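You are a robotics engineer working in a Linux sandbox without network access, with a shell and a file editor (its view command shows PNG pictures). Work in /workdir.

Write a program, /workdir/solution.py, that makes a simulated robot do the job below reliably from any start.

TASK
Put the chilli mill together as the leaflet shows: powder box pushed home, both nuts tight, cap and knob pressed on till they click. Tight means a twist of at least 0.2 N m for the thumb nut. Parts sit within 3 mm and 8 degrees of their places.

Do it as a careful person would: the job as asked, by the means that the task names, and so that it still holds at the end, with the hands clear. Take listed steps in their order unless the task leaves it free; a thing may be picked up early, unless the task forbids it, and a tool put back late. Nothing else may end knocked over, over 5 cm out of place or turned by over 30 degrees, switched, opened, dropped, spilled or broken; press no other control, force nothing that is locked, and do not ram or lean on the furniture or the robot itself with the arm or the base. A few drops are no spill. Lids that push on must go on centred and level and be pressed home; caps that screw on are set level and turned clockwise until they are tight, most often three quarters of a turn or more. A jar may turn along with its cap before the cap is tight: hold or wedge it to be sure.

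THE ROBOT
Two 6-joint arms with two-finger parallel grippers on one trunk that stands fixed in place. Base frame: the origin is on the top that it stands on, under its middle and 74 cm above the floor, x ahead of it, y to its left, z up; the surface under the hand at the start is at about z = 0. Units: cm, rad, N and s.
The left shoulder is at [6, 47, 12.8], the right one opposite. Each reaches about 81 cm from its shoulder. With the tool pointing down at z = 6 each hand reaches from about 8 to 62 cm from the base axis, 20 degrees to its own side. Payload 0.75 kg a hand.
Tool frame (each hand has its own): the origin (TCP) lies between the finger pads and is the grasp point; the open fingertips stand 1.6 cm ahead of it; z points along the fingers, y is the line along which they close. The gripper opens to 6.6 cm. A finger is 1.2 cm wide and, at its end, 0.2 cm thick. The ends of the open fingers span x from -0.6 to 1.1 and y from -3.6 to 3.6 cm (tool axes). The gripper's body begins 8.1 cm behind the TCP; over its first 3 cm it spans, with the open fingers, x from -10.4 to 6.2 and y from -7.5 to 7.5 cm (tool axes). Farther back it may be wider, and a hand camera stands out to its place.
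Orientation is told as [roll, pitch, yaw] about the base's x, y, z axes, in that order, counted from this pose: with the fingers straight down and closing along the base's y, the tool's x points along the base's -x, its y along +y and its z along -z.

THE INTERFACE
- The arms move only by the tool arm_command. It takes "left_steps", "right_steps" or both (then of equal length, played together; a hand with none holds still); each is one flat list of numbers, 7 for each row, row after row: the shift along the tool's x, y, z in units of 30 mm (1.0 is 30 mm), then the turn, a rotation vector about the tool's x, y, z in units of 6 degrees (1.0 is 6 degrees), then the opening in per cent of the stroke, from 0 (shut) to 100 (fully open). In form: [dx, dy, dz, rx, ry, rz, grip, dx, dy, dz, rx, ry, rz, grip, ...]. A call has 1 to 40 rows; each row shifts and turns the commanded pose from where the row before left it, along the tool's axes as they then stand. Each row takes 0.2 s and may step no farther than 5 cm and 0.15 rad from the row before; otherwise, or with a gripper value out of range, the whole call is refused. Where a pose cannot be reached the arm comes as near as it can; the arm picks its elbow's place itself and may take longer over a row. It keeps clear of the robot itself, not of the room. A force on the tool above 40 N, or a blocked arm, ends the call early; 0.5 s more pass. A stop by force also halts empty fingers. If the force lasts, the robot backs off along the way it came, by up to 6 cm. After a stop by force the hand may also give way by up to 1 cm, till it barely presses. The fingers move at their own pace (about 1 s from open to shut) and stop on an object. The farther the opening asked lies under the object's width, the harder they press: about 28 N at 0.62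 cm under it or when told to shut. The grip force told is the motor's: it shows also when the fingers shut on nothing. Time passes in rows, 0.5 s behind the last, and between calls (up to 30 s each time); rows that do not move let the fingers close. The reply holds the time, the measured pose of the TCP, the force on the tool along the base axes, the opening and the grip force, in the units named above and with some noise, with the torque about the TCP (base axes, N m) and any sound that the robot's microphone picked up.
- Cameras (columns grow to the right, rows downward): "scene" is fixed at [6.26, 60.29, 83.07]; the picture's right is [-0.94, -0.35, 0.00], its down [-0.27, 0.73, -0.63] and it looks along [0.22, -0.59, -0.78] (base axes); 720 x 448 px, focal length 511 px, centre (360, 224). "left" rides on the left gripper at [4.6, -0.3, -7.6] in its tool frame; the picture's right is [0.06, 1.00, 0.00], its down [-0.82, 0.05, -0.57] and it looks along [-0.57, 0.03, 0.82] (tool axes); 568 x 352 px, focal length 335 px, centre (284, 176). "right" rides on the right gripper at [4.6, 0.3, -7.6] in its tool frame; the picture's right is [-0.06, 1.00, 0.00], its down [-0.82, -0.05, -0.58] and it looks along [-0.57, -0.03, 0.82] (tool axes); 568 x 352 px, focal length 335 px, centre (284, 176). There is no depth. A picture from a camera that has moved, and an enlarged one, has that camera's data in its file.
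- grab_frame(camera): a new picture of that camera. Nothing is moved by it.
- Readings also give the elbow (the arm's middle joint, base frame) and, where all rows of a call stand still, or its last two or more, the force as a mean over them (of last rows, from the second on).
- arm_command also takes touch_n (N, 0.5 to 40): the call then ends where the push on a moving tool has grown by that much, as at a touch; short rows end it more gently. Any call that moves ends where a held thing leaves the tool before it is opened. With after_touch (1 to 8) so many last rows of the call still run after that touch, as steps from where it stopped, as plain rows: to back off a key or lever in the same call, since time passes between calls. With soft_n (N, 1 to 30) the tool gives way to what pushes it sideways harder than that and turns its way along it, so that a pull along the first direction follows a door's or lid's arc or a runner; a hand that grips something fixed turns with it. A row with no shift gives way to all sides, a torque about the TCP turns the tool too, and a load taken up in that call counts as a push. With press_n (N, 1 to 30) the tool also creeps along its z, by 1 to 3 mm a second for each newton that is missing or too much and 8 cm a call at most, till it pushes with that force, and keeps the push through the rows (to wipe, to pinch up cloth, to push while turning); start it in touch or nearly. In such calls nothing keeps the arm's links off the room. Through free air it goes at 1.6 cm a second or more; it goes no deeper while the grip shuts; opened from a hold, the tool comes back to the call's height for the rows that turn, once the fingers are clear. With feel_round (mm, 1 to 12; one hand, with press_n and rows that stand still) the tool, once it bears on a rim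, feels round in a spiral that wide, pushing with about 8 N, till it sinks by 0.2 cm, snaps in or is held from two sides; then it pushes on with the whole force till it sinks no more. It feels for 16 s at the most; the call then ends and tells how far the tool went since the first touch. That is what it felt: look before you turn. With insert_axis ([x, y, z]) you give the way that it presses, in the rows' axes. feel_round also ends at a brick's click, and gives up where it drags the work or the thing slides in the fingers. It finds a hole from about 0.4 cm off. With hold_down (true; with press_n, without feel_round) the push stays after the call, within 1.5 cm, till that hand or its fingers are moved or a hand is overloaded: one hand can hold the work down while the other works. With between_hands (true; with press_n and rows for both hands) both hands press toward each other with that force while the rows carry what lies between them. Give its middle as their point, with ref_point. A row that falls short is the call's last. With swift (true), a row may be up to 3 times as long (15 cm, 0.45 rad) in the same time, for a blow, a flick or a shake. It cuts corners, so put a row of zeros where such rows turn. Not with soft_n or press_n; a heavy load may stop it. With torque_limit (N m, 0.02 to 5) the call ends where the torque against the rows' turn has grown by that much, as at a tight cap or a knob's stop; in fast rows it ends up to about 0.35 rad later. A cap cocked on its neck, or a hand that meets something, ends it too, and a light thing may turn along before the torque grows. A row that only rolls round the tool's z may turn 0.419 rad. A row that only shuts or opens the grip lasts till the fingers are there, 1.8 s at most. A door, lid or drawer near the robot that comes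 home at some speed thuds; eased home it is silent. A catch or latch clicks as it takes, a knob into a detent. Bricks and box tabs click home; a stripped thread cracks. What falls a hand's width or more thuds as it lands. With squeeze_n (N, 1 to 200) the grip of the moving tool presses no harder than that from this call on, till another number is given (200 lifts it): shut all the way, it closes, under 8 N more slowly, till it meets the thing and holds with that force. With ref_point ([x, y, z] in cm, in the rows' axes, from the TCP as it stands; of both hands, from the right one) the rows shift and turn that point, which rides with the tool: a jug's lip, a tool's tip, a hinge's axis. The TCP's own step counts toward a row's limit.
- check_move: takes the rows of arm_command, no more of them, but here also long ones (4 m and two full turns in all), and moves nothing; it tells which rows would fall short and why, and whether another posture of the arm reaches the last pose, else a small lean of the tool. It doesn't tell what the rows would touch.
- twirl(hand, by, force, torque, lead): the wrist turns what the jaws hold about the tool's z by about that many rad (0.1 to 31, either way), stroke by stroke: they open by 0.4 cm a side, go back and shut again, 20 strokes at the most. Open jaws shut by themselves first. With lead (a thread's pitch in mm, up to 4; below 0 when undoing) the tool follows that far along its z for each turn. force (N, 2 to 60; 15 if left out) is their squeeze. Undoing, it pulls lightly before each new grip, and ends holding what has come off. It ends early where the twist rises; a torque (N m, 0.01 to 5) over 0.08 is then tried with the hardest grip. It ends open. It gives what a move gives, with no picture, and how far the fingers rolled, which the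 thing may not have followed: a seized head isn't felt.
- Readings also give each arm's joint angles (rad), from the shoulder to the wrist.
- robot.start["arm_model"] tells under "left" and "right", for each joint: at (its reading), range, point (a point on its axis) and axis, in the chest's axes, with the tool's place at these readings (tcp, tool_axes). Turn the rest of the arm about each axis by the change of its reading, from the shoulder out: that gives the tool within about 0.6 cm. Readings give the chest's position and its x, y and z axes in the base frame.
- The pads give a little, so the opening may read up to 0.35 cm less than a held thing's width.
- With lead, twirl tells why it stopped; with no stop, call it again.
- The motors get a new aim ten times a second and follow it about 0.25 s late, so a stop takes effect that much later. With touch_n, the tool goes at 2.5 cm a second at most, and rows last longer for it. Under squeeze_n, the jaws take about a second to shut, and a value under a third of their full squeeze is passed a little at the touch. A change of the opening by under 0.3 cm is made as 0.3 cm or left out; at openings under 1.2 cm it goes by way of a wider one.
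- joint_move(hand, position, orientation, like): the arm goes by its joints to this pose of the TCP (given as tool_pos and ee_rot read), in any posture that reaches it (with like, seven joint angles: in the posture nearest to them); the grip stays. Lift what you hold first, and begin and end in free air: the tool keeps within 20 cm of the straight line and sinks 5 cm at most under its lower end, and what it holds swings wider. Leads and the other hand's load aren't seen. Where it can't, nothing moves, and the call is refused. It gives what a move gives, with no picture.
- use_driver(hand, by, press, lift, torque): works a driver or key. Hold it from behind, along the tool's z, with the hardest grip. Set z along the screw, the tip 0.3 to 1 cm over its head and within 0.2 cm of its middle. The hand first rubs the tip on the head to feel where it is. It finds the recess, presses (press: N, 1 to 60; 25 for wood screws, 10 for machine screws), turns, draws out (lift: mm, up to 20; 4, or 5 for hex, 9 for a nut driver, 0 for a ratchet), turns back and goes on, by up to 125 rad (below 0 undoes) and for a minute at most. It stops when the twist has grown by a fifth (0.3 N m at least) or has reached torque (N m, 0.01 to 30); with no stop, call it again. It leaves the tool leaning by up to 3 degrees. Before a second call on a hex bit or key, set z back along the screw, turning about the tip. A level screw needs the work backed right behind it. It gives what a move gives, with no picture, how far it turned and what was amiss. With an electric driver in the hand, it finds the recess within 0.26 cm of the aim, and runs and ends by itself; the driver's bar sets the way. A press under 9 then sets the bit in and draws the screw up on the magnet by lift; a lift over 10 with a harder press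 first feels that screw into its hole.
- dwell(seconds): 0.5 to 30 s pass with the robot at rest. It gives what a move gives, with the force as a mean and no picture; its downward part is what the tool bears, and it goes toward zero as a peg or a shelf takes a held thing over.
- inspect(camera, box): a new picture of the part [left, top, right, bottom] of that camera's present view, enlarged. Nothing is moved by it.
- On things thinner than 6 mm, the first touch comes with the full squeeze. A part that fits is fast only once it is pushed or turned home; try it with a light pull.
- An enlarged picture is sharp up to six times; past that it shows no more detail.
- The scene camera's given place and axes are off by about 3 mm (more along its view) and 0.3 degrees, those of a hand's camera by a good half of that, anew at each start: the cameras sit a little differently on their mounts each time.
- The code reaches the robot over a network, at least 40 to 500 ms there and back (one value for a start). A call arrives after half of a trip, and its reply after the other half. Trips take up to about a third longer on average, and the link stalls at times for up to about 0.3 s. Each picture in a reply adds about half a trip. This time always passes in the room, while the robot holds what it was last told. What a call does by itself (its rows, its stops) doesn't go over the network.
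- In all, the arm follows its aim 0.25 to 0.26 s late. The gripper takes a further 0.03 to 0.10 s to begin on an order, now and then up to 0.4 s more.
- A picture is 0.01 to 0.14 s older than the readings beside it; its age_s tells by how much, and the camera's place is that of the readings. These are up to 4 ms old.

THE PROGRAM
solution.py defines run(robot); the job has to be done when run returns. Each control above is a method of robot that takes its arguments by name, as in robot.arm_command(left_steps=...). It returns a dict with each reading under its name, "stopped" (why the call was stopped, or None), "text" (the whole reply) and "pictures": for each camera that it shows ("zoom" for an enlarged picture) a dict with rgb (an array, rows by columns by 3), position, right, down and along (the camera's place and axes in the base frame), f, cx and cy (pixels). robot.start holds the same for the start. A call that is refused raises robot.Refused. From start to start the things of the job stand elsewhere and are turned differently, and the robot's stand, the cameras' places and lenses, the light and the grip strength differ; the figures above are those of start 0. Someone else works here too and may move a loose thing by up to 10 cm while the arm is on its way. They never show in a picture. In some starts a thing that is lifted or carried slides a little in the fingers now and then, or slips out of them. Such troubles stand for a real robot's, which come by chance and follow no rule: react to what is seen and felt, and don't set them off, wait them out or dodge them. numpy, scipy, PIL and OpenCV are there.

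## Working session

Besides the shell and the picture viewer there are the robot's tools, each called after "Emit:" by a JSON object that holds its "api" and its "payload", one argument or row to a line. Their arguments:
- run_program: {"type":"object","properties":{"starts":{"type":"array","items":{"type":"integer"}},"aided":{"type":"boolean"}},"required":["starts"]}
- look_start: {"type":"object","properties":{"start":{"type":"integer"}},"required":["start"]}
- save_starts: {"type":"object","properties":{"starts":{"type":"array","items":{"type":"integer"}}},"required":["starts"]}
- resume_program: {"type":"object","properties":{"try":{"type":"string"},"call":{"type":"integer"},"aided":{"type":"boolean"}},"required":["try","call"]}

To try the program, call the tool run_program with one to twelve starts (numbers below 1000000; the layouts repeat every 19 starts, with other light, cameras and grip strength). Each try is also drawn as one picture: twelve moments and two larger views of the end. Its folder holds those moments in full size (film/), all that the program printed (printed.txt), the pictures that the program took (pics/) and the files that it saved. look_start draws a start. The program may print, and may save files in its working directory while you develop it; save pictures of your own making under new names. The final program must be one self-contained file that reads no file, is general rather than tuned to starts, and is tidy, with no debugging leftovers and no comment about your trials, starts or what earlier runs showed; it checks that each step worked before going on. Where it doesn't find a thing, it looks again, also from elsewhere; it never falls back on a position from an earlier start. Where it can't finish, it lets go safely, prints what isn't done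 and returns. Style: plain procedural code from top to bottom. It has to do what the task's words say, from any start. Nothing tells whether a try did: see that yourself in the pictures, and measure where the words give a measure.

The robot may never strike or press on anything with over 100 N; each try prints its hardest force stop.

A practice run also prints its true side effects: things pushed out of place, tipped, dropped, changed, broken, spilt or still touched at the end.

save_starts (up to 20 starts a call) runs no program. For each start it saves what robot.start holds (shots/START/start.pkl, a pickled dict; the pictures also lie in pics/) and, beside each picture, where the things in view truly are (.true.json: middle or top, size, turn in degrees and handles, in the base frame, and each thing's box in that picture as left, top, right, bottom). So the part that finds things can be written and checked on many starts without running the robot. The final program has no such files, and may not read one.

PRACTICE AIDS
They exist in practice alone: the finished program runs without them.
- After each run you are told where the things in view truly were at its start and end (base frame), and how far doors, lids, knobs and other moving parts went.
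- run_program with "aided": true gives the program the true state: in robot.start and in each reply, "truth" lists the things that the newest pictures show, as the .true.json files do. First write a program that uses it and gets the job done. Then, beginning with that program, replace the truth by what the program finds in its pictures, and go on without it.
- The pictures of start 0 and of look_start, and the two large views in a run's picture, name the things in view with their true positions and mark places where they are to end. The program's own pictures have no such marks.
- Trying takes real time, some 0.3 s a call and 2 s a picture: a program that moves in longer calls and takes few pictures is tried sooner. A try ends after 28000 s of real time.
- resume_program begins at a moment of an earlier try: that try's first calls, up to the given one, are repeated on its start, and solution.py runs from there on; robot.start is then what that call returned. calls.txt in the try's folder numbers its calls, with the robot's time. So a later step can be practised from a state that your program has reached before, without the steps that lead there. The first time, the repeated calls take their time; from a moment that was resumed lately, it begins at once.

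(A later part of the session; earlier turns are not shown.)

```bash
cd /workdir && cat src/40_arms.py src/50_calib.py
```

```text
# ---------------------------------------------------------------- the arms

HANDS = ("left", "right")
JOINTS = [0, 1, 3, 4, 5, 6]
STROKE = 6.6                                # widest opening of the fingers
FINGERTIP = 1.75                            # how far the fingertips stand ahead of the TCP
WRIST, REACH = 20.0, 59.7                   # from the wrist to the TCP; from the shoulder to the wrist, kept off straight
SAG = 1.3                                   # how far under its way a loaded hand may pass
FINGERS_DOWN = np.diag([-1.0, 1.0, -1.0])
FRICTION = np.array([2.0, 17.0, 6.0, 3.5, 5.0, 2.5]) / 1000     # how far each joint trails its aim, in rad
FINE = np.array([0.7, 0, 0, 0, 0, 0])                           # how much of that a small correction allows for
RUBBING = np.array([0.8, 0, 0, 0.8, 0.8, 0.8])                  # and a rub, in which the arm keeps bearing down

state = {}


class Trouble(Exception):
    """A step did not work."""


def insist(worked, otherwise):
    if not worked:
        raise Trouble(otherwise)


def other(hand):
    return "left" if hand == "right" else "right"


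def set_up(robot):
    state.clear()
    state.update(robot=robot, reading=robot.start, fitted={}, things={}, arms={}, touches={}, upset=set(), watcher=None,
                 clicks=0, pops=0)
    chest = np.array(robot.start["chest position"])
    for hand in HANDS:
        model = robot.start["arm_model"][hand]
        points = np.array(model["point"])[JOINTS] + chest
        state["arms"][hand] = {
            "zero": np.array(model["at"])[JOINTS], "range": np.array(model["range"])[JOINTS], "points": points,
            "axes": unit(np.array(model["axis"])[JOINTS]), "shoulder": points[1],
            "tool": frame(np.array(model["tcp"]) + chest, square_up(np.array(model["tool_axes"]).T)),
            "lag": np.zeros(6), "opening": STROKE, "held": None,
            "white": np.zeros(3)}
    take_reading(robot.start)
    start_calibration()


def listen(reply):
    """Count the sounds of parts that click home or pop off."""
    heard = " ".join(line for line in reply["text"].split("\n") if line.startswith("heard"))
    state["clicks"] += "snap" in heard or "click" in heard
    state["pops"] += "pop" in heard
    return reply


def take_reading(reply):
    state["reading"] = listen(reply)
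    for hand, arm in state["arms"].items():
        axes = Rotation.from_euler("xyz", reply[hand + "_ee_rot"]).as_matrix() @ FINGERS_DOWN
        arm["joints"] = solve(hand, frame(reply[hand + "_tool_pos"], axes), np.array(reply[hand + "_joint angles"])[JOINTS])
        arm["width"] = reply[hand + "_width"]
    return reply


def forward(hand, joints):
    """The tool's pose at these joint angles, and the twist that each joint gives it."""
    arm = state["arms"][hand]
    pose, axes, points = np.eye(4), [], []
    for axis, point, spin in zip(arm["axes"], arm["points"], turn(arm["axes"] * (joints - arm["zero"])[:, None])):
        axes.append(pose[:3, :3] @ axis)
        points.append(carry(pose, point))
        pose = pose @ frame(point - spin @ point, spin)
    pose = pose @ arm["tool"]
    return pose, np.vstack([np.cross(axes, pose[:3, 3] - np.array(points)).T, np.transpose(axes)])


def solve(hand, goal, joints):
    """The joint angles near the given ones that bring the tool to the goal."""
    joints = np.array(joints, float)
    for _ in range(40):
        pose, motion = forward(hand, joints)
        miss = twist_between(pose, goal)
        if np.abs(miss).max() < 1e-4:
            break
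        step = np.linalg.solve(motion.T @ motion + 1e-5 * np.eye(6), motion.T @ miss)
        joints += step * min(1.0, 0.35 / np.abs(step).max())
    return joints


def bearing_from(hand, point):
    away = np.asarray(point)[:2] - state["arms"][hand]["shoulder"][:2]
    return np.arctan2(away[1], away[0])


def stretch(hand, pose):
    return np.linalg.norm(carry(pose, (0, 0, -WRIST)) - state["arms"][hand]["shoulder"])


def posture(hand, goal):
    """The elbow-up joint angles for a pose, or None where it is out of comfortable reach."""
    arm = state["arms"][hand]
    if not 17 < stretch(hand, goal) < REACH:
        return None
    seed = np.array([arm["axes"][0, 2] * bearing_from(hand, carry(goal, (0, 0, -WRIST))), 0.0, 1.6, 0.0, 1.4, 0.0])
    pose, motion = forward(hand, seed)
    seed[5] = turn_of(goal[:3, :3] @ pose[:3, :3].T) @ motion[3:, 5]
    joints = solve(hand, goal, seed)
    joints[5] = wrap(joints[5])
    inside = np.all((joints > arm["range"][:, 0] + 0.12) & (joints < arm["range"][:, 1] - 0.12))
    reached = np.abs(twist_between(forward(hand, joints)[0], goal)).max() < 0.01
    return joints if inside and reached and abs(joints[3]) < 1.5 and joints[4] > 0.25 else None


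def hand_pose(point, yaw, lean=0.0):
    """A tool pose whose camera looks toward `yaw`, with the fingers leaning that way from straight down."""
    return frame(point, turn(yaw * UP) @ turn([0, -lean, 0]) @ FINGERS_DOWN)


def facing(pose):
    return np.arctan2(-pose[0, 1], pose[1, 1])


def tool(hand):
    """Where the tool truly is, as far as it is known."""
    return forward(hand, state["arms"][hand]["joints"] + joint_offsets(hand))[0]


def joints_for(hand, goal, near):
    """The joint readings at which the tool is truly at the goal."""
    offsets = joint_offsets(hand)
    return solve(hand, goal, near + offsets) - offsets


def play(hand, path, opening=None, rest=0, allow=1.0, **options):
    """Take the arm through a list of joint readings, aiming past each by what friction holds back."""
    arm = state["arms"][hand]
    arm["opening"] = arm["opening"] if opening is None else opening
    grip = float(np.clip(100 * arm["opening"] / STROKE, 0, 100))
    began, lag = arm["joints"], arm["lag"]
    here, last, rows = forward(hand, began + lag)[0], began, []
    for joints in path:
        moving = np.abs(joints - last) > 0.0008
        lag = lag + moving * allow * (np.sign(joints - last) * FRICTION - lag)
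        last = np.where(moving, joints, last)
        there = forward(hand, joints + lag)[0]
        shift, spin = np.split(twist_between(np.eye(4), inverse(here) @ there), 2)
        count = int(max(np.linalg.norm(shift) / 4.9, np.linalg.norm(spin) / 0.148)) + 1
        for index in range(count):
            part = turn(-spin * index / count) @ shift / count
            rows.append([*(part / 3), *(np.degrees(spin) / count / 6), grip])
        here = there
    rows += [[0, 0, 0, 0, 0, 0, grip]] * rest
    for first in range(0, len(rows), 40):
        steps = [float(value) for row in rows[first:first + 40] for value in row]
        reply = take_reading(state["robot"].arm_command(**{hand + "_steps": steps}, **options))
        if reply["stopped"]:
            break
    if reply["stopped"] or "press_n" in options or "soft_n" in options:
        arm["lag"] = np.zeros(6)
    else:
        trailing = np.clip(last + lag - arm["joints"], -FRICTION, FRICTION)
        arm["lag"] = np.where(np.abs(arm["joints"] - began) > 0.03, lag, trailing)
    return reply


def ease(length, step):
    """Shares of a way that starts and ends gently, with no step much over `step`."""
    count = int(length / step) + 1
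    if count < 3:
        return np.arange(1, count + 1) / count
    speeds = np.r_[0.4, 0.8, np.ones(count - 2), 0.7, 0.3]
    return np.cumsum(speeds) / speeds.sum()


def follow(hand, poses, **options):
    arm = state["arms"][hand]
    path = [arm["joints"]]
    for pose in poses:
        path.append(joints_for(hand, pose, path[-1]))
    return play(hand, np.clip(path[1:], arm["range"][:, 0] + 0.03, arm["range"][:, 1] - 0.03), **options)


def line(start, goal, step=2.5):
    twist = twist_between(start, goal)
    length = max(np.linalg.norm(twist[:3]), 28 * np.linalg.norm(twist[3:]))
    return [twisted(start, share * twist) for share in ease(length, step)]


def slide(hand, goal, step=2.5, **options):
    """Move the tool straight to the goal."""
    return follow(hand, line(tool(hand), goal, step), **options)


def nudge(hand, poses, point, allow=FINE, give=0.015, **options):
    """Small, exact moves. The shoulder sticks when it turns back, so the tool tilts about `point` instead, up to `give`."""
    arm = state["arms"][hand]
    path = np.array([joints_for(hand, pose, arm["joints"]) for pose in poses])
    moves = path[:, 1] - arm["joints"][1]
    if np.any(np.sign(moves) * arm["lag"][1] < FRICTION[1] / 2):
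        pose, motion = forward(hand, arm["joints"] + joint_offsets(hand))
        axis = heading(bearing_from(hand, pose[:3, 3]) + np.pi / 2)
        tilting = np.linalg.solve(motion, np.r_[np.cross(pose[:3, :3] @ point, axis), axis])
        if np.abs(moves).max() < give * abs(tilting[1]):
            path -= np.outer(moves, tilting / tilting[1])
        else:
            allow = 1.0
    return play(hand, path, allow=allow, **options)


def creep(hand, goal, point=(0, 0, 0), way=-UP, gaps=(1.0, 0.6, 0.3, 0.0), within=0.05, give=0.015, beyond=np.inf):
    """Close in on the goal along `way` in short steps, each of which takes out what a point of the tool lies aside.

    The tool goes back only if it has come more than `beyond` past the goal, and gives up where it is held back.
    Tells how far it has ended short of the goal."""
    held_back = 0.0
    for step in range(len(gaps) + 4):
        now = tool(hand)
        miss = carry(goal, point) - carry(now, point)
        aside, spin = miss - (miss @ way) * way, twist_between(now, goal)[3:]
        if step >= len(gaps) and np.linalg.norm(aside) < within and -beyond < miss @ way < 0.12:
            break
        ahead = miss @ way if miss @ way < -beyond else max(miss @ way - gaps[min(step, len(gaps) - 1)], 0.0)
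        spin = spin * np.clip(1 - 0.006 / (np.linalg.norm(spin) + 1e-9), 0, 1)
        axes = turn(spin) @ now[:3, :3]
        nudge(hand, [frame(carry(now, point) + aside + ahead * way - axes @ point, axes)], point, give=give)
        held_back += ahead - (carry(tool(hand), point) - carry(now, point)) @ way
        if held_back > 1.3:
            break
    return (carry(goal, point) - carry(tool(hand), point)) @ way


def travel(hand, goal, level, opening=None, step=3.6):
    """Rise to `level`, swing round the shoulder to above the goal, and come down on it."""
    arm = state["arms"][hand]
    start, end = tool(hand), posture(hand, goal)
    if end is None:
        raise Trouble("the %s arm cannot reach where it has to go" % hand)
    begin = arm["joints"] + joint_offsets(hand)
    bearings = [bearing_from(hand, pose[:3, 3]) for pose in (start, goal)]
    radii = [np.linalg.norm((pose[:3, 3] - arm["shoulder"])[:2]) for pose in (start, goal)]
    heights = [max(level, pose[2, 3]) for pose in (start, goal)]
    way = np.hypot((bearings[1] - bearings[0]) * np.mean(radii), radii[1] - radii[0])
    spin = np.abs(end - begin)[3:].max() + abs(end[0] - begin[0])
    poses = []
    for share in np.linspace(0, 1, int(max(way / 2, spin / 0.08)) + 2):
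        point = arm["shoulder"] + np.interp(share, [0, 1], radii) * heading(np.interp(share, [0, 1], bearings))
        point[2] = np.interp(share, [0, 1], heights)
        poses.append(within_reach(hand, frame(point, forward(hand, begin + share * (end - begin))[0][:3, :3])))
    poses = [start] + poses + [goal]
    twists = [twist_between(a, b) for a, b in zip(poses, poses[1:])]
    marks = np.r_[0, np.cumsum([max(np.linalg.norm(t[:3]), 28 * np.linalg.norm(t[3:])) + 1e-6 for t in twists])]
    path = []
    for mark in ease(marks[-1], step) * marks[-1]:
        index = min(np.searchsorted(marks, mark), len(twists)) - 1
        path.append(twisted(poses[index], twists[index] * (mark - marks[index]) / (marks[index + 1] - marks[index])))
    reply = follow(hand, path, opening=opening)
    if reply["stopped"]:
        raise Trouble("the %s arm was stopped on its way: %s" % (hand, reply["stopped"]))


def set_fingers(hand, opening, **options):
    play(hand, [], opening=opening, rest=1, **options)
    return state["arms"][hand]["width"]


def roll(hand, angle, opening, **options):
    """Set the fingers, then turn the last joint alone; clockwise seen from behind the tool."""
    arm = state["arms"][hand]
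    arm["opening"], grip, count = opening, 100 * opening / STROKE, int(abs(angle) / 0.4) + 1
    steps = [0, 0, 0, 0, 0, 0, grip] + [0, 0, 0, 0, 0, float(np.degrees(angle) / count / 6), grip] * count
    reply = take_reading(state["robot"].arm_command(**{hand + "_steps": steps}, **options))
    if reply["stopped"]:
        arm["lag"] = np.zeros(6)
    return reply


def within_reach(hand, pose):
    """The pose, leaned toward the shoulder about the fingertips as far as it has to be, and then drawn in."""
    outward, tips = heading(bearing_from(hand, pose[:3, 3])), carry(pose, FINGERTIP * UP)
    lean = frame(tips, turn(0.01 * np.cross(outward, UP))) @ frame(-tips)
    for step in range(200):
        if stretch(hand, pose) < REACH - 0.3:
            break
        pose = lean @ pose if step < 20 else shifted(pose, -0.3 * outward)
    return pose


def relax(hand):
    """Give way to whatever pushes on the tool."""
    play(hand, [], rest=5, soft_n=1)


def draw(hand, shift, step):
    """Draw the hand that far off, going on where friction or the loss of a part has cut the way short."""
    goal = within_reach(hand, shifted(tool(hand), shift))
    for _ in range(3):
        stopped = slide(hand, goal, step)["stopped"]
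        if np.linalg.norm(tool(hand)[:3, 3] - goal[:3, 3]) < 0.7 or stopped and "left the tool" not in stopped:
            break


def let_go(hand, opening, away):
    """Open the fingers without a jerk and draw the hand off; tells where it let go."""
    relax(hand)
    release = tool(hand)
    set_fingers(hand, opening)
    state["arms"][hand]["held"] = None
    draw(hand, away, 2.0)
    return release


# ---------------------------------------------------------------- calibration

# The readings are off by an offset in each joint and in each hand camera's mount. A Kalman filter learns these,
# together with the mill's place (x, y, yaw), from every picture in which the mill is fitted.
SLOTS = {"left": 0, "right": 12, "mill": 24}


def start_calibration():
    arm = [0.02, 0.015, 0.015, 0.035, 0.035, 0.055] + [0.18] * 3 + [0.004] * 3
    state["mean"] = np.zeros(27)
    state["doubt"] = np.diag(np.array(arm * 2 + [10.0, 10.0, 1.0]) ** 2)


def joint_offsets(hand):
    return state["mean"][SLOTS[hand]:][:6]


def mill_place():
    x, y, yaw = state["mean"][SLOTS["mill"]:]
    return frame((x, y, 0), yaw=yaw)


def set_mill_place(pose, shift, angle):
    span = slice(SLOTS["mill"], None)
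    state["mean"][span] = pose[0, 3], pose[1, 3], yaw_of(pose)
    state["doubt"][span, :] = state["doubt"][:, span] = 0
    state["doubt"][span, span] = np.diag([shift, shift, angle]) ** 2


def camera_in_tool(view):
    return twisted(view["mount"], state["mean"][SLOTS[view["hand"]] + 6:][:6])


def aim_view(view):
    """Set the view's camera by the present calibration; tells how it moves with the calibration's numbers."""
    hand = view["hand"]
    pose, motion = forward(hand, view["joints"] + joint_offsets(hand))
    view.update(tool=pose, camera=pose @ camera_in_tool(view))
    rows = np.zeros((6, len(state["mean"])))
    rows[:, SLOTS[hand]:][:, :6] = lever(view["camera"][:3, 3] - pose[:3, 3]) @ motion
    rows[:, SLOTS[hand] + 6:][:, :6] = np.kron(np.eye(2), pose[:3, :3])
    return rows


def seeming_motion(view):
    """How the mill's seeming pose in the view depends on the calibration, and the doubt that is left beyond that."""
    reach = lever(mill_place()[:3, 3] - view["camera"][:3, 3])
    rows = -reach @ aim_view(view)
    rows[:, SLOTS["mill"]:] = np.eye(6)[:, [0, 1, 5]]
    return rows, reach @ spread(0.08, 0.004) @ reach.T


def learn(view, found):
    """Fold one fitted pose of the mill into the calibration, and tell that pose anew."""
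    in_camera = inverse(view["camera"]) @ found["pose"]
    before = state["mean"].copy()
    for _ in range(3):
        rows, noise = seeming_motion(view)
        miss = twist_between(mill_place(), view["camera"] @ in_camera) + rows @ (state["mean"] - before)
        gain = state["doubt"] @ rows.T @ np.linalg.inv(rows @ state["doubt"] @ rows.T + noise + 2 * found["doubt"])
        state["mean"] = before + gain @ miss
    state["doubt"] = state["doubt"] - gain @ rows @ state["doubt"]
    state["doubt"] = (state["doubt"] + state["doubt"].T) / 2
    aim_view(view)
    return view["camera"] @ in_camera


def look(hand, at=None, zoom=1.0):
    """A new view from a hand's camera, enlarged round the point `at` if asked."""
    if zoom > 1:
        whole = state["arms"][hand]["whole view"]
        whole["camera"] = tool(hand) @ camera_in_tool(whole)
        half = whole["centre"] / zoom
        middle = np.clip(project(whole, at), half, 2 * whole["centre"] - half)
        box = [float(value) for value in np.r_[middle - half, middle + half]]
        return hand_view(hand, listen(state["robot"].inspect(camera=hand, box=box))["pictures"]["zoom"])
    return hand_view(hand, listen(state["robot"].grab_frame(camera=hand))["pictures"][hand])


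def hand_view(hand, picture):
    """A hand camera's picture prepared for fitting, with the fingers blanked out."""
    arm = state["arms"][hand]
    told = frame(picture["position"], square_up(np.stack([picture[key] for key in ("right", "down", "along")], 1)))
    view = make_view(picture, told)
    read = forward(hand, arm["joints"])[0]
    arm.setdefault("whole view", {"hand": hand, "mount": inverse(read) @ told, "f": view["f"], "centre": view["centre"]})
    mount = arm["whole view"]["mount"]

    # The picture's place is newer than the last reading, but differs from it by a steady shift that is learned here.
    rows = np.hstack([read[:3, :3], np.eye(3)])
    arm["sums"] = arm.get("sums", 0) + rows.T @ np.c_[rows, told[:3, 3] - read[:3, 3]]
    place, shift = np.split(np.linalg.solve(arm["sums"][:, :6] + np.diag([0, 0, 0, 0.1, 0.1, 0.1]), arm["sums"][:, 6]), 2)
    arm["joints"] = solve(hand, shifted(told, -shift) @ inverse(frame(place, mount[:3, :3])), arm["joints"])

    view.update(hand=hand, mount=mount, joints=arm["joints"], white=arm["white"])
    aim_view(view)
    for side in (-1, 1):
        edge = side * (arm["width"] / 2 - 0.15)
        outline = [(1.15, edge, 1.55), (-0.25, edge, 1.5), (-1.6, edge, -4.8), (-1.6, edge + 12 * side, -4.8),
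                   (-0.5, edge + 12 * side, 0.4)]
        cv2.fillPoly(view["covered"], [project(view, carry(view["tool"], outline)).round().astype(np.int32)], 1)
    return view
```

```bash
cd /workdir && cat src/60_finding.py src/65_mill.py
```

```text
# ---------------------------------------------------------------- finding things

SIDE = {"left": 1, "right": -1}
HIGH = 24.0                                 # at this height the empty fingers clear everything on the table
STANCES = ((0, 7), (0.25, 11), (0.45, 16))  # for a look at the mill: the hand's lean, and how far it stands back

# How each thing is sought: the height of its foot, the yaws to try, and the least rating that counts as found.
SOUGHT = {
    "mill": (0.0, np.arange(18) * np.pi / 18, 1.1),
    "tray": (0.0, np.radians(np.arange(-12, 13, 4)), 1.3),
    "box": (TRAY_FLOOR, np.arange(24) * np.pi / 12, 1.0),
    "spindle": (TRAY_FLOOR + 0.4, np.arange(6) * np.pi / 12, 1.6),
    "ring": (TRAY_FLOOR, [0], 1.0),
    "hopper": (TRAY_FLOOR, [0], 1.0),
    "bar": (1.2, np.arange(18) * np.pi / 18, 1.35),
    "nut": (TRAY_FLOOR, [0], 1.4),
    "spacer": (TRAY_FLOOR, [0], 1.0),
    "crank": (0.9, np.arange(24) * np.pi / 12, 1.1),
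    "cap": (TRAY_FLOOR, [0], 0.3),
    "knob": (TRAY_FLOOR, [0], 1.8),
}
FAINT = ("spacer", "cap")                   # on their sides these hardly stand out from the tray


def kind_of(name):
    return name.split()[-1]


def on_bench(points):
    """Where loose things may lie: within reach, and short of the leaflet with its pictures of them."""
    x, y = points[..., 0], np.abs(points[..., 1])
    return (x > 4) & (y < 60) & (x < np.where(y > 27, 60, 47))


def clear_of_mill(points):
    return on_bench(points) & (np.abs(carry(inverse(mill_place()), points)[..., :2]) > (7.5, 6.5)).any(-1)


def park(hand):
    travel(hand, hand_pose((20, SIDE[hand] * 33, 27), 0.0), HIGH, opening=STROKE)


def make_room(hand):
    if np.linalg.norm(tool(hand)[:2, 3] - mill_place()[:2, 3]) < 24:
        park(hand)


def lookout(hand, x, y):
    """Look down on the table round a point, from high up."""
    pose = hand_pose((x - 12, y, 30), 0.0)
    while posture(hand, pose) is None:
        shoulder = state["arms"][hand]["shoulder"]
        away = np.linalg.norm(pose[:2, 3] - shoulder[:2])
        pose = shifted(pose, np.sign(30 - away) * heading(bearing_from(hand, pose[:3, 3])))
        pose = hand_pose(pose[:3, 3], np.arctan2(y - pose[1, 3], x - pose[0, 3]))
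    travel(hand, pose, HIGH, opening=STROKE)
    return look(hand)


def learn_white(view):
    """Take the camera's colour cast from the tray that fills most of this view."""
    pixels = np.argwhere(view["covered"][::4, ::4] == 0)[:, ::-1] * 4
    spots = on_level(view, pixels, TRAY_FLOOR)
    column, row = pixels[(spots[:, 0] < 45) & (np.abs(np.abs(spots[:, 1]) - 28) < 17)].T
    tones = view["tones"][row, column]
    view["white"] = np.median(tones[tones[:, 0] > np.percentile(tones[:, 0], 90) - 0.35], axis=0)
    state["arms"][view["hand"]]["white"] = view["white"]


def sought_as(kind, pose):
    """The shape by which a thing is known in this pose: the upright spindle together with its stand."""
    return "stand" if kind == "spindle" and upright(pose) else kind


def middle_of(kind, pose):
    points = surface(SHAPES[kind], pose)
    return (points.min(0) + points.max(0)) / 2


def rating(view, kind, found):
    pose = found["pose"]
    whole = sought_as(kind, pose)
    marked = "burr" if whole == "spindle" else whole
    return (likeness(view, SHAPES[whole], pose) + found["share"]) * paint_share(view, SHAPES[marked], PAINTS[marked], pose)


def least_rating(kind, pose, again):
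    """The rating at which a thing counts as found, or as seen again where it has been found."""
    if upright(pose):
        return SOUGHT[kind][2] * (0.8 if again else 1.0)
    return {"spacer": 0.45, "cap": 0.22, "spindle": 0.7}.get(kind, 1.1) * (0.55 if again else 1.0)


def fit_thing(view, kind, guess, shift, height, tilt=None):
    """Fit a thing that lies on the table, with these doubts of its place, its height and its tilt."""
    tilt = tilt or ({"crank": 0.18, "bar": 0.03}.get(kind, 0.012) if upright(guess) else 0.06)
    yaw = 0.001 if len(SOUGHT[kind][1]) == 1 and tilt_of(guess) < 0.5 else 0.1
    return fit([view], SHAPES[sought_as(kind, guess)], guess, spread((shift, shift, height), (tilt, tilt, yaw)))


def lying(kind, roll):
    """The pose of a part that is rolled about its own x and rests on a tray's floor, round the origin."""
    on_pin = -0.14 if kind == "crank" and roll == np.pi else 0.0
    pose = frame(axes=turn([0, on_pin, 0]) @ turn([roll, 0, 0]))
    points = surface(SHAPES[kind], pose)
    return shifted(pose, np.r_[-(points.min(0) + points.max(0))[:2] / 2, TRAY_FLOOR - points[:, 2].min()])


def spot(view, kind, allowed=clear_of_mill, height=0.3, tilt=None, fallen=False, again=False):
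    """The pose of the best thing of this kind in the view, or None. It has to stand upright unless it may have fallen."""
    stances = [(frame(SOUGHT[kind][0] * UP), SOUGHT[kind][1])]
    for roll in TUMBLES.get(kind, ()) if fallen else ():
        count = 32 if kind in ("spindle", "bar", "crank") else 1 if roll == np.pi else 12
        stances.append((lying(kind, roll), np.arange(count) * 2 * np.pi / count))
    best, pose = 0.0, None
    for stance, yaws in stances:
        whole, faint = sought_as(kind, stance), kind in FAINT and not upright(stance)
        where = (lambda spots: allowed(spots) & (bare_round(view, spots) > 0.95)) if faint else allowed
        for guess in scan(view, SHAPES[whole], PAINTS[whole], stance, yaws, where, 4):
            found = fit_thing(view, kind, guess, 0.4 + height / 2, height, tilt)
            merit = rating(view, kind, found) * (0.85 if faint else 1.0)
            if merit > max(best, least_rating(kind, found["pose"], again)):
                best, pose = merit, found["pose"]
    return pose


def hand_shape(width, tips=((0.9, 0.8, -0.5, 1.5),)):
    """The hand as blocks, each told by half its width, its thickness and its two ends; the tips ample if not given."""
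    steps = (*tips, (1.3, 2.2, -3.0, -0.5), (1.8, 4.0, -8.1, -3.0))
    return [block((-10.4, -7.5, -16), (6.2, 7.5, -8.1), BLACK)] + [
        block((-wide, side * width / 2, back), (wide + 0.2, side * (width / 2 + thick), front), BLACK)
        for wide, thick, back, front in steps for side in (-1, 1)]


def built(but=None):
    """The mill with the parts that are on it, as one shape."""
    return SHAPES["mill"] + [solid for name, seat in state["fitted"].items() if name != but
                             for solid in placed(SHAPES[kind_of(name)], seat)]


def in_the_way(view, but=None):
    """What may hide something in this view: the other hand, and the parts that are held."""
    hand = other(view["hand"])
    tapered = ((0.2, 0.3, 1.1, 1.6), (0.4, 0.5, 0.4, 1.1), (0.65, 0.8, -0.5, 0.4))
    solids = [(hand_shape(state["arms"][hand]["width"], tapered), tool(hand))]
    for holder, arm in state["arms"].items():
        if arm["held"] and arm["held"]["name"] != but:
            solids.append((SHAPES[kind_of(arm["held"]["name"])], tool(holder) @ arm["held"]["pose"]))
    return solids


def fit_mill(view, slack=0.0):
    """Fit the mill near where it is taken to be; tells too how far off that is, in standard deviations."""
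    rows, noise = seeming_motion(view)
    doubt = rows @ state["doubt"] @ rows.T + 2 * noise
    found = fit([view], built(), mill_place(), doubt + spread((slack, slack, 0), (0, 0, slack / 10)), in_the_way)
    miss = twist_between(mill_place(), found["pose"])
    return dict(found, surprise=np.sqrt(miss @ np.linalg.solve(doubt + 2 * found["doubt"], miss)))


def sight_mill(view, learning=True):
    """The mill's pose as this view shows it, or None. It is sought farther off if it isn't where it was."""
    known = mill_place()
    for slack in (0.4, 1.8, None):
        if slack is None:
            pose = spot(view, "mill", on_bench, 1.0, 0.04)
            if pose is None:
                return None
            set_mill_place(pose @ frame(yaw=np.pi * (abs(wrap(yaw_of(pose) - yaw_of(known))) > np.pi / 2)), 1.0, 0.05)
        found = fit_mill(view, slack or 0.4)
        if found["share"] > (0.5 if found["surprise"] > 3 else 0.42) and found["count"] > 20:
            if found["surprise"] > 3:
                set_mill_place(mill_place(), 0.7 + (slack or 0), 0.1)
            return learn(view, found) if learning or found["surprise"] > 3 else found["pose"]
    set_mill_place(known, 1.0, 0.05)
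    return None


def view_mill(hand, yaw, stances):
    """Look at the mill with the camera facing about that way; tells the view and the mill's pose in it."""
    centre = mill_place()[:3, 3]
    inward = -heading(bearing_from(hand, centre))
    for lean, back, nearer in [(lean, back, nearer) for nearer in range(0, 16, 3) for lean, back in stances]:
        pose = hand_pose(centre + (24 - 6 * lean) * UP - back * heading(yaw) + nearer * inward, yaw, lean)
        if posture(hand, pose) is not None and pose[0, 3] > 9:
            travel(hand, pose, HIGH)
            view = look(hand)
            return view, sight_mill(view)
    return None, None


def label_shows(view, mill):
    """Whether the face at the mill's -y bears the light label; None if the view doesn't show that face."""
    across, up = np.meshgrid(np.linspace(-1, 1, 16), np.linspace(0, 1, 4))
    lightness = []
    for x, z, percentile in ((3.2 * across, 5.6 + up, 70), (4.2 * np.sign(across) + 1.8 * across, 3 + 3 * up, 50)):
        points = carry(mill, np.dstack([x, 0 * x + FACE_Y, z]).reshape(-1, 3))
        pixels = project(view, points)
        seen = in_sight(view, pixels)
        if unit(points.mean(0) - view["camera"][:3, 3]) @ mill[:3, 1] < 0.3 or seen.mean() < 0.35:
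            return None
        lightness.append(np.percentile(sample(view["tones"], pixels[None, seen])[0, :, 0], percentile))
    return bool(lightness[0] - lightness[1] > 0.47)


def study_mill(hand):
    """Find the mill, calibrate this hand on it from several sides, and tell its front from its back if they show."""
    for x, y in ((32, 3 * SIDE[hand]), (36, -6 * SIDE[hand]), (22, 0), (32, 12 * SIDE[hand]), (44, 0)):
        if sight_mill(lookout(hand, x, y)) is not None:
            break
    else:
        raise Trouble("the mill was not found")
    toward = bearing_from(hand, mill_place()[:3, 3]) + 0.5 * SIDE[hand]
    square = toward + np.clip(wrap(yaw_of(mill_place()) + np.pi / 2 - toward, np.pi), -1.0, 1.0)
    for yaw, stances in ((square, STANCES[::-1]), (square + (0.9 if square < toward else -0.9), STANCES)):
        view, mill = view_mill(hand, yaw, stances)
        for half_turn in (0, np.pi) if mill is not None else ():
            label = label_shows(view, mill @ frame(yaw=half_turn))
            if label is not None and "front known" not in state:
                state["mean"][-1] += half_turn + np.pi * (not label)
                state["front known"] = True


def study_tray(hand):
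    """Find the hand's tray and keep a view that is centred on it."""
    for x, y in ((33, mill_place()[1, 3] + 29 * SIDE[hand]), (33, 22 * SIDE[hand]), (33, 36 * SIDE[hand])):
        view = lookout(hand, x, y)
        tray = spot(view, "tray", lambda points: SIDE[hand] * points[:, 1] > 8)
        if tray is not None:
            state["things"][hand + " tray"] = tray
            return
    raise Trouble("the %s tray was not found" % hand)


def survey():
    for hand in HANDS:
        hand_view(hand, state["robot"].start["pictures"][hand])
    set_mill_place(frame((32, 0, 0)), 0.1, 0.01)
    for hand in HANDS[::-1]:
        learn_white(lookout(hand, 32, 32 * SIDE[hand]))
    for hand in HANDS:
        study_mill(hand)
        study_tray(hand)
    for hand in HANDS:
        if "front known" not in state:
            make_room(other(hand))
            study_mill(hand)
    insist("front known" in state, "the mill's front was not told from its back")


def watch(hand, point, yaw, distance, leans=(0.0, 0.2, 0.4, 0.6)):
    """Aim the hand's camera at a point from that far off, facing `yaw`, with the first lean that is within reach."""
    for lean in leans:
        pose = hand_pose(point, yaw, lean) @ frame((0.47 * distance - 4.6, 0, 7.6 - 0.88 * distance))
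        if posture(hand, pose) is not None:
            travel(hand, pose, HIGH, opening=STROKE)
            return True
    return False


def without_mill(view):
    """The view with the mill blanked out, as its studs look like small parts."""
    widened = project(view, surface(built(), mill_place()))[:, None] + [(-9, -9), (-9, 9), (9, -9), (9, 9)]
    cv2.fillConvexPoly(view["covered"], cv2.convexHull(widened.reshape(-1, 2).astype(np.int32)), 1)
    return view


def search_for(hand, kind):
    """Look over the hand's side of the table for a part, first round its tray; tells the view and the part's pose.

    Where something has gone wrong with such a part, a closer look tells whether it has fallen over."""
    (x, y), fallen = state["things"][hand + " tray"][:2, 3], kind in state["upset"]
    for dx, dy in ((1, 0), (8, -9), (8, 9), (-9, -9), (-9, 9), (16, 0), (0, -20), (0, 20), (-16, 0)):
        view = without_mill(lookout(hand, x + dx, np.clip(y + dy * SIDE[hand], -52, 52)))
        pose = spot(view, kind, fallen=fallen)
        if pose is not None and fallen:
            middle = middle_of(kind, pose)
            lookout(hand, *middle[:2])
            pose = spot(look(hand, middle, 2.5), kind, lambda spots: np.linalg.norm((spots - middle)[:, :2], axis=1) < 3,
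                        fallen=True, again=True)
        if pose is not None:
            return view, pose
    raise Trouble("the %s was not found" % kind)


# ---------------------------------------------------------------- bringing the mill within reach of both hands

WORK_YAWS = np.radians([170, 175, 180, 185])        # so turned, the mill's front faces the left arm


def room_for_mill(mill):
    """The least gap between the mill's foot and a tray."""
    along = np.linspace(-1, 1, 15)
    outline = np.vstack([np.c_[7.5 * along, 0 * along + 6.5 * side, 0 * along] for side in (-1, 1)])
    return min((np.abs(carry(inverse(state["things"][hand + " tray"]) @ mill, outline)[:, :2]) - (14, 15.5)).max(1).min()
               for hand in HANDS)


def work_stretch(mill):
    """The longest stretch that either arm needs to hold a part over the mill."""
    spots = (("left", (0, 0, 20.0)), ("right", (0, 0, 22.5)), ("right", (POST_X, 0, 19.3)), ("right", (-POST_X, 0, 19.3)))
    return max(stretch(hand, frame(carry(mill, point), FINGERS_DOWN)) for hand, point in spots)


def workplace():
    def cost(mill):
        return work_stretch(mill) + 0.35 * abs(mill[0, 3] - 19) + 5 * max(0, 1.0 - room_for_mill(mill))

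    places = [frame((x, y, 0), yaw=yaw) for x in range(18, 22) for y in np.arange(-7, 7, 0.25) for yaw in WORK_YAWS]
    return min(places, key=cost)


def legs(mill, goal):
    """The mill's way to the goal in short legs. It turns midway between the trays, where it has room."""
    middle = np.mean([state["things"][hand + " tray"][1, 3] for hand in HANDS])
    poses = []
    while len(poses) < 30:
        spin = wrap(yaw_of(goal) - yaw_of(mill))
        shift = (goal[:3, 3] if abs(spin) < 0.35 else np.array([22.0, middle, 0])) - mill[:3, 3]
        if abs(spin) < 0.1 and np.all(np.abs(shift[:2]) < (1.0, 0.6)):
            break
        shift, spin = np.clip(shift, (-2.5, -1.5, 0), (2.5, 1.5, 0)), np.clip(spin, -0.28, 0.28)
        mill = frame(mill[:3, 3] + shift, yaw=yaw_of(mill) + spin)
        poses.append(mill)
    return poses


def legs_within_reach(hand, grip, poses):
    """How many of the mill's poses the hand can follow in this grip, and the longest stretch among them."""
    last, longest = None, 0.0
    for count, mill in enumerate(poses):
        joints = posture(hand, mill @ grip)
        if joints is None or abs(joints[5]) > 2.6 or last is not None and abs(joints[5] - last[5]) > 1:
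            return count, -longest
        last, longest = joints, max(longest, stretch(hand, mill @ grip))
    return len(poses), -longest


def take_mill(goal):
    """Pinch the top plate between its outer edge and its hole, with the hand that can take it farthest."""
    way = [mill_place()] + legs(mill_place(), goal)
    grips = [(hand, hand_pose((0, side * 3.95, 8.7), yaw) @ frame((-0.2, 0, 0)))
             for hand in HANDS for side in (-1, 1) for yaw in (0, np.pi)]
    hand, grip = max(grips, key=lambda choice: legs_within_reach(*choice, way))
    if legs_within_reach(hand, grip, way)[0] < 2:
        raise Trouble("the mill is out of reach")
    make_room(other(hand))
    state["watcher"] = None
    travel(hand, within_reach(hand, shifted(mill_place() @ grip, 10 * UP)), HIGH - 3, opening=STROKE)
    mill = sight_mill(look(hand))
    if mill is None or np.linalg.norm(mill[:2, 3] - way[0][:2, 3]) > 1.5:
        return None
    slide(hand, shifted(mill @ grip, 3.5 * UP), opening=5.2)
    mill = sight_mill(look(hand))
    if mill is None:
        return None
    creep(hand, shifted(mill @ grip, 1.6 * UP), gaps=(0.8, 0.0), within=0.1)
    slide(hand, mill @ grip, step=0.5, allow=0, touch_n=8)
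    if 3.2 < set_fingers(hand, 0, squeeze_n=200) < 5.0:
        return hand
    let_go(hand, 5.2, 10 * UP)
    return None


def drag_mill(hand, goal):
    """Lead the pinched mill leg by leg, looking after each, for as long as the hand can follow."""
    height = tool(hand)[2, 3]
    for _ in range(24):
        mill, start = mill_place(), tool(hand)
        way = legs(mill, goal)
        grip = inverse(mill) @ start
        if not way or legs_within_reach(hand, grip, [mill, way[0]])[0] < 2:
            return
        reply = follow(hand, line(start, shifted(way[0] @ grip, 0.3 * (height - start[2, 3]) * UP), 1.0), rest=1)
        set_mill_place(tool(hand) @ inverse(grip), 0.7, 0.07)
        mill = sight_mill(look(hand), learning=False)
        if mill is None:
            return
        set_mill_place(mill, 0.7, 0.07)
        if reply["stopped"] or state["arms"][hand]["width"] < 3.0:
            return


def place_mill():
    goal = workplace()
    for _ in range(7):
        miss = twist_between(mill_place(), goal)
        near = abs(miss[0]) < 1.6 and abs(miss[1]) < 1.2 and abs(miss[5]) < 0.14
        if near and work_stretch(mill_place()) < REACH - 0.5 or not legs(mill_place(), goal):
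            return
        hand = take_mill(goal)
        if hand:
            drag_mill(hand, goal)
            let_go(hand, 5.2, 10 * UP)
            set_mill_place(mill_place(), 0.7, 0.07)
        if not hand or sight_mill(look(hand)) is None:
            hand = min(HANDS, key=lambda hand: np.linalg.norm(tool(hand)[:2, 3] - mill_place()[:2, 3]))
            study_mill(hand)
    raise Trouble("the mill could not be brought within reach of both hands")
```

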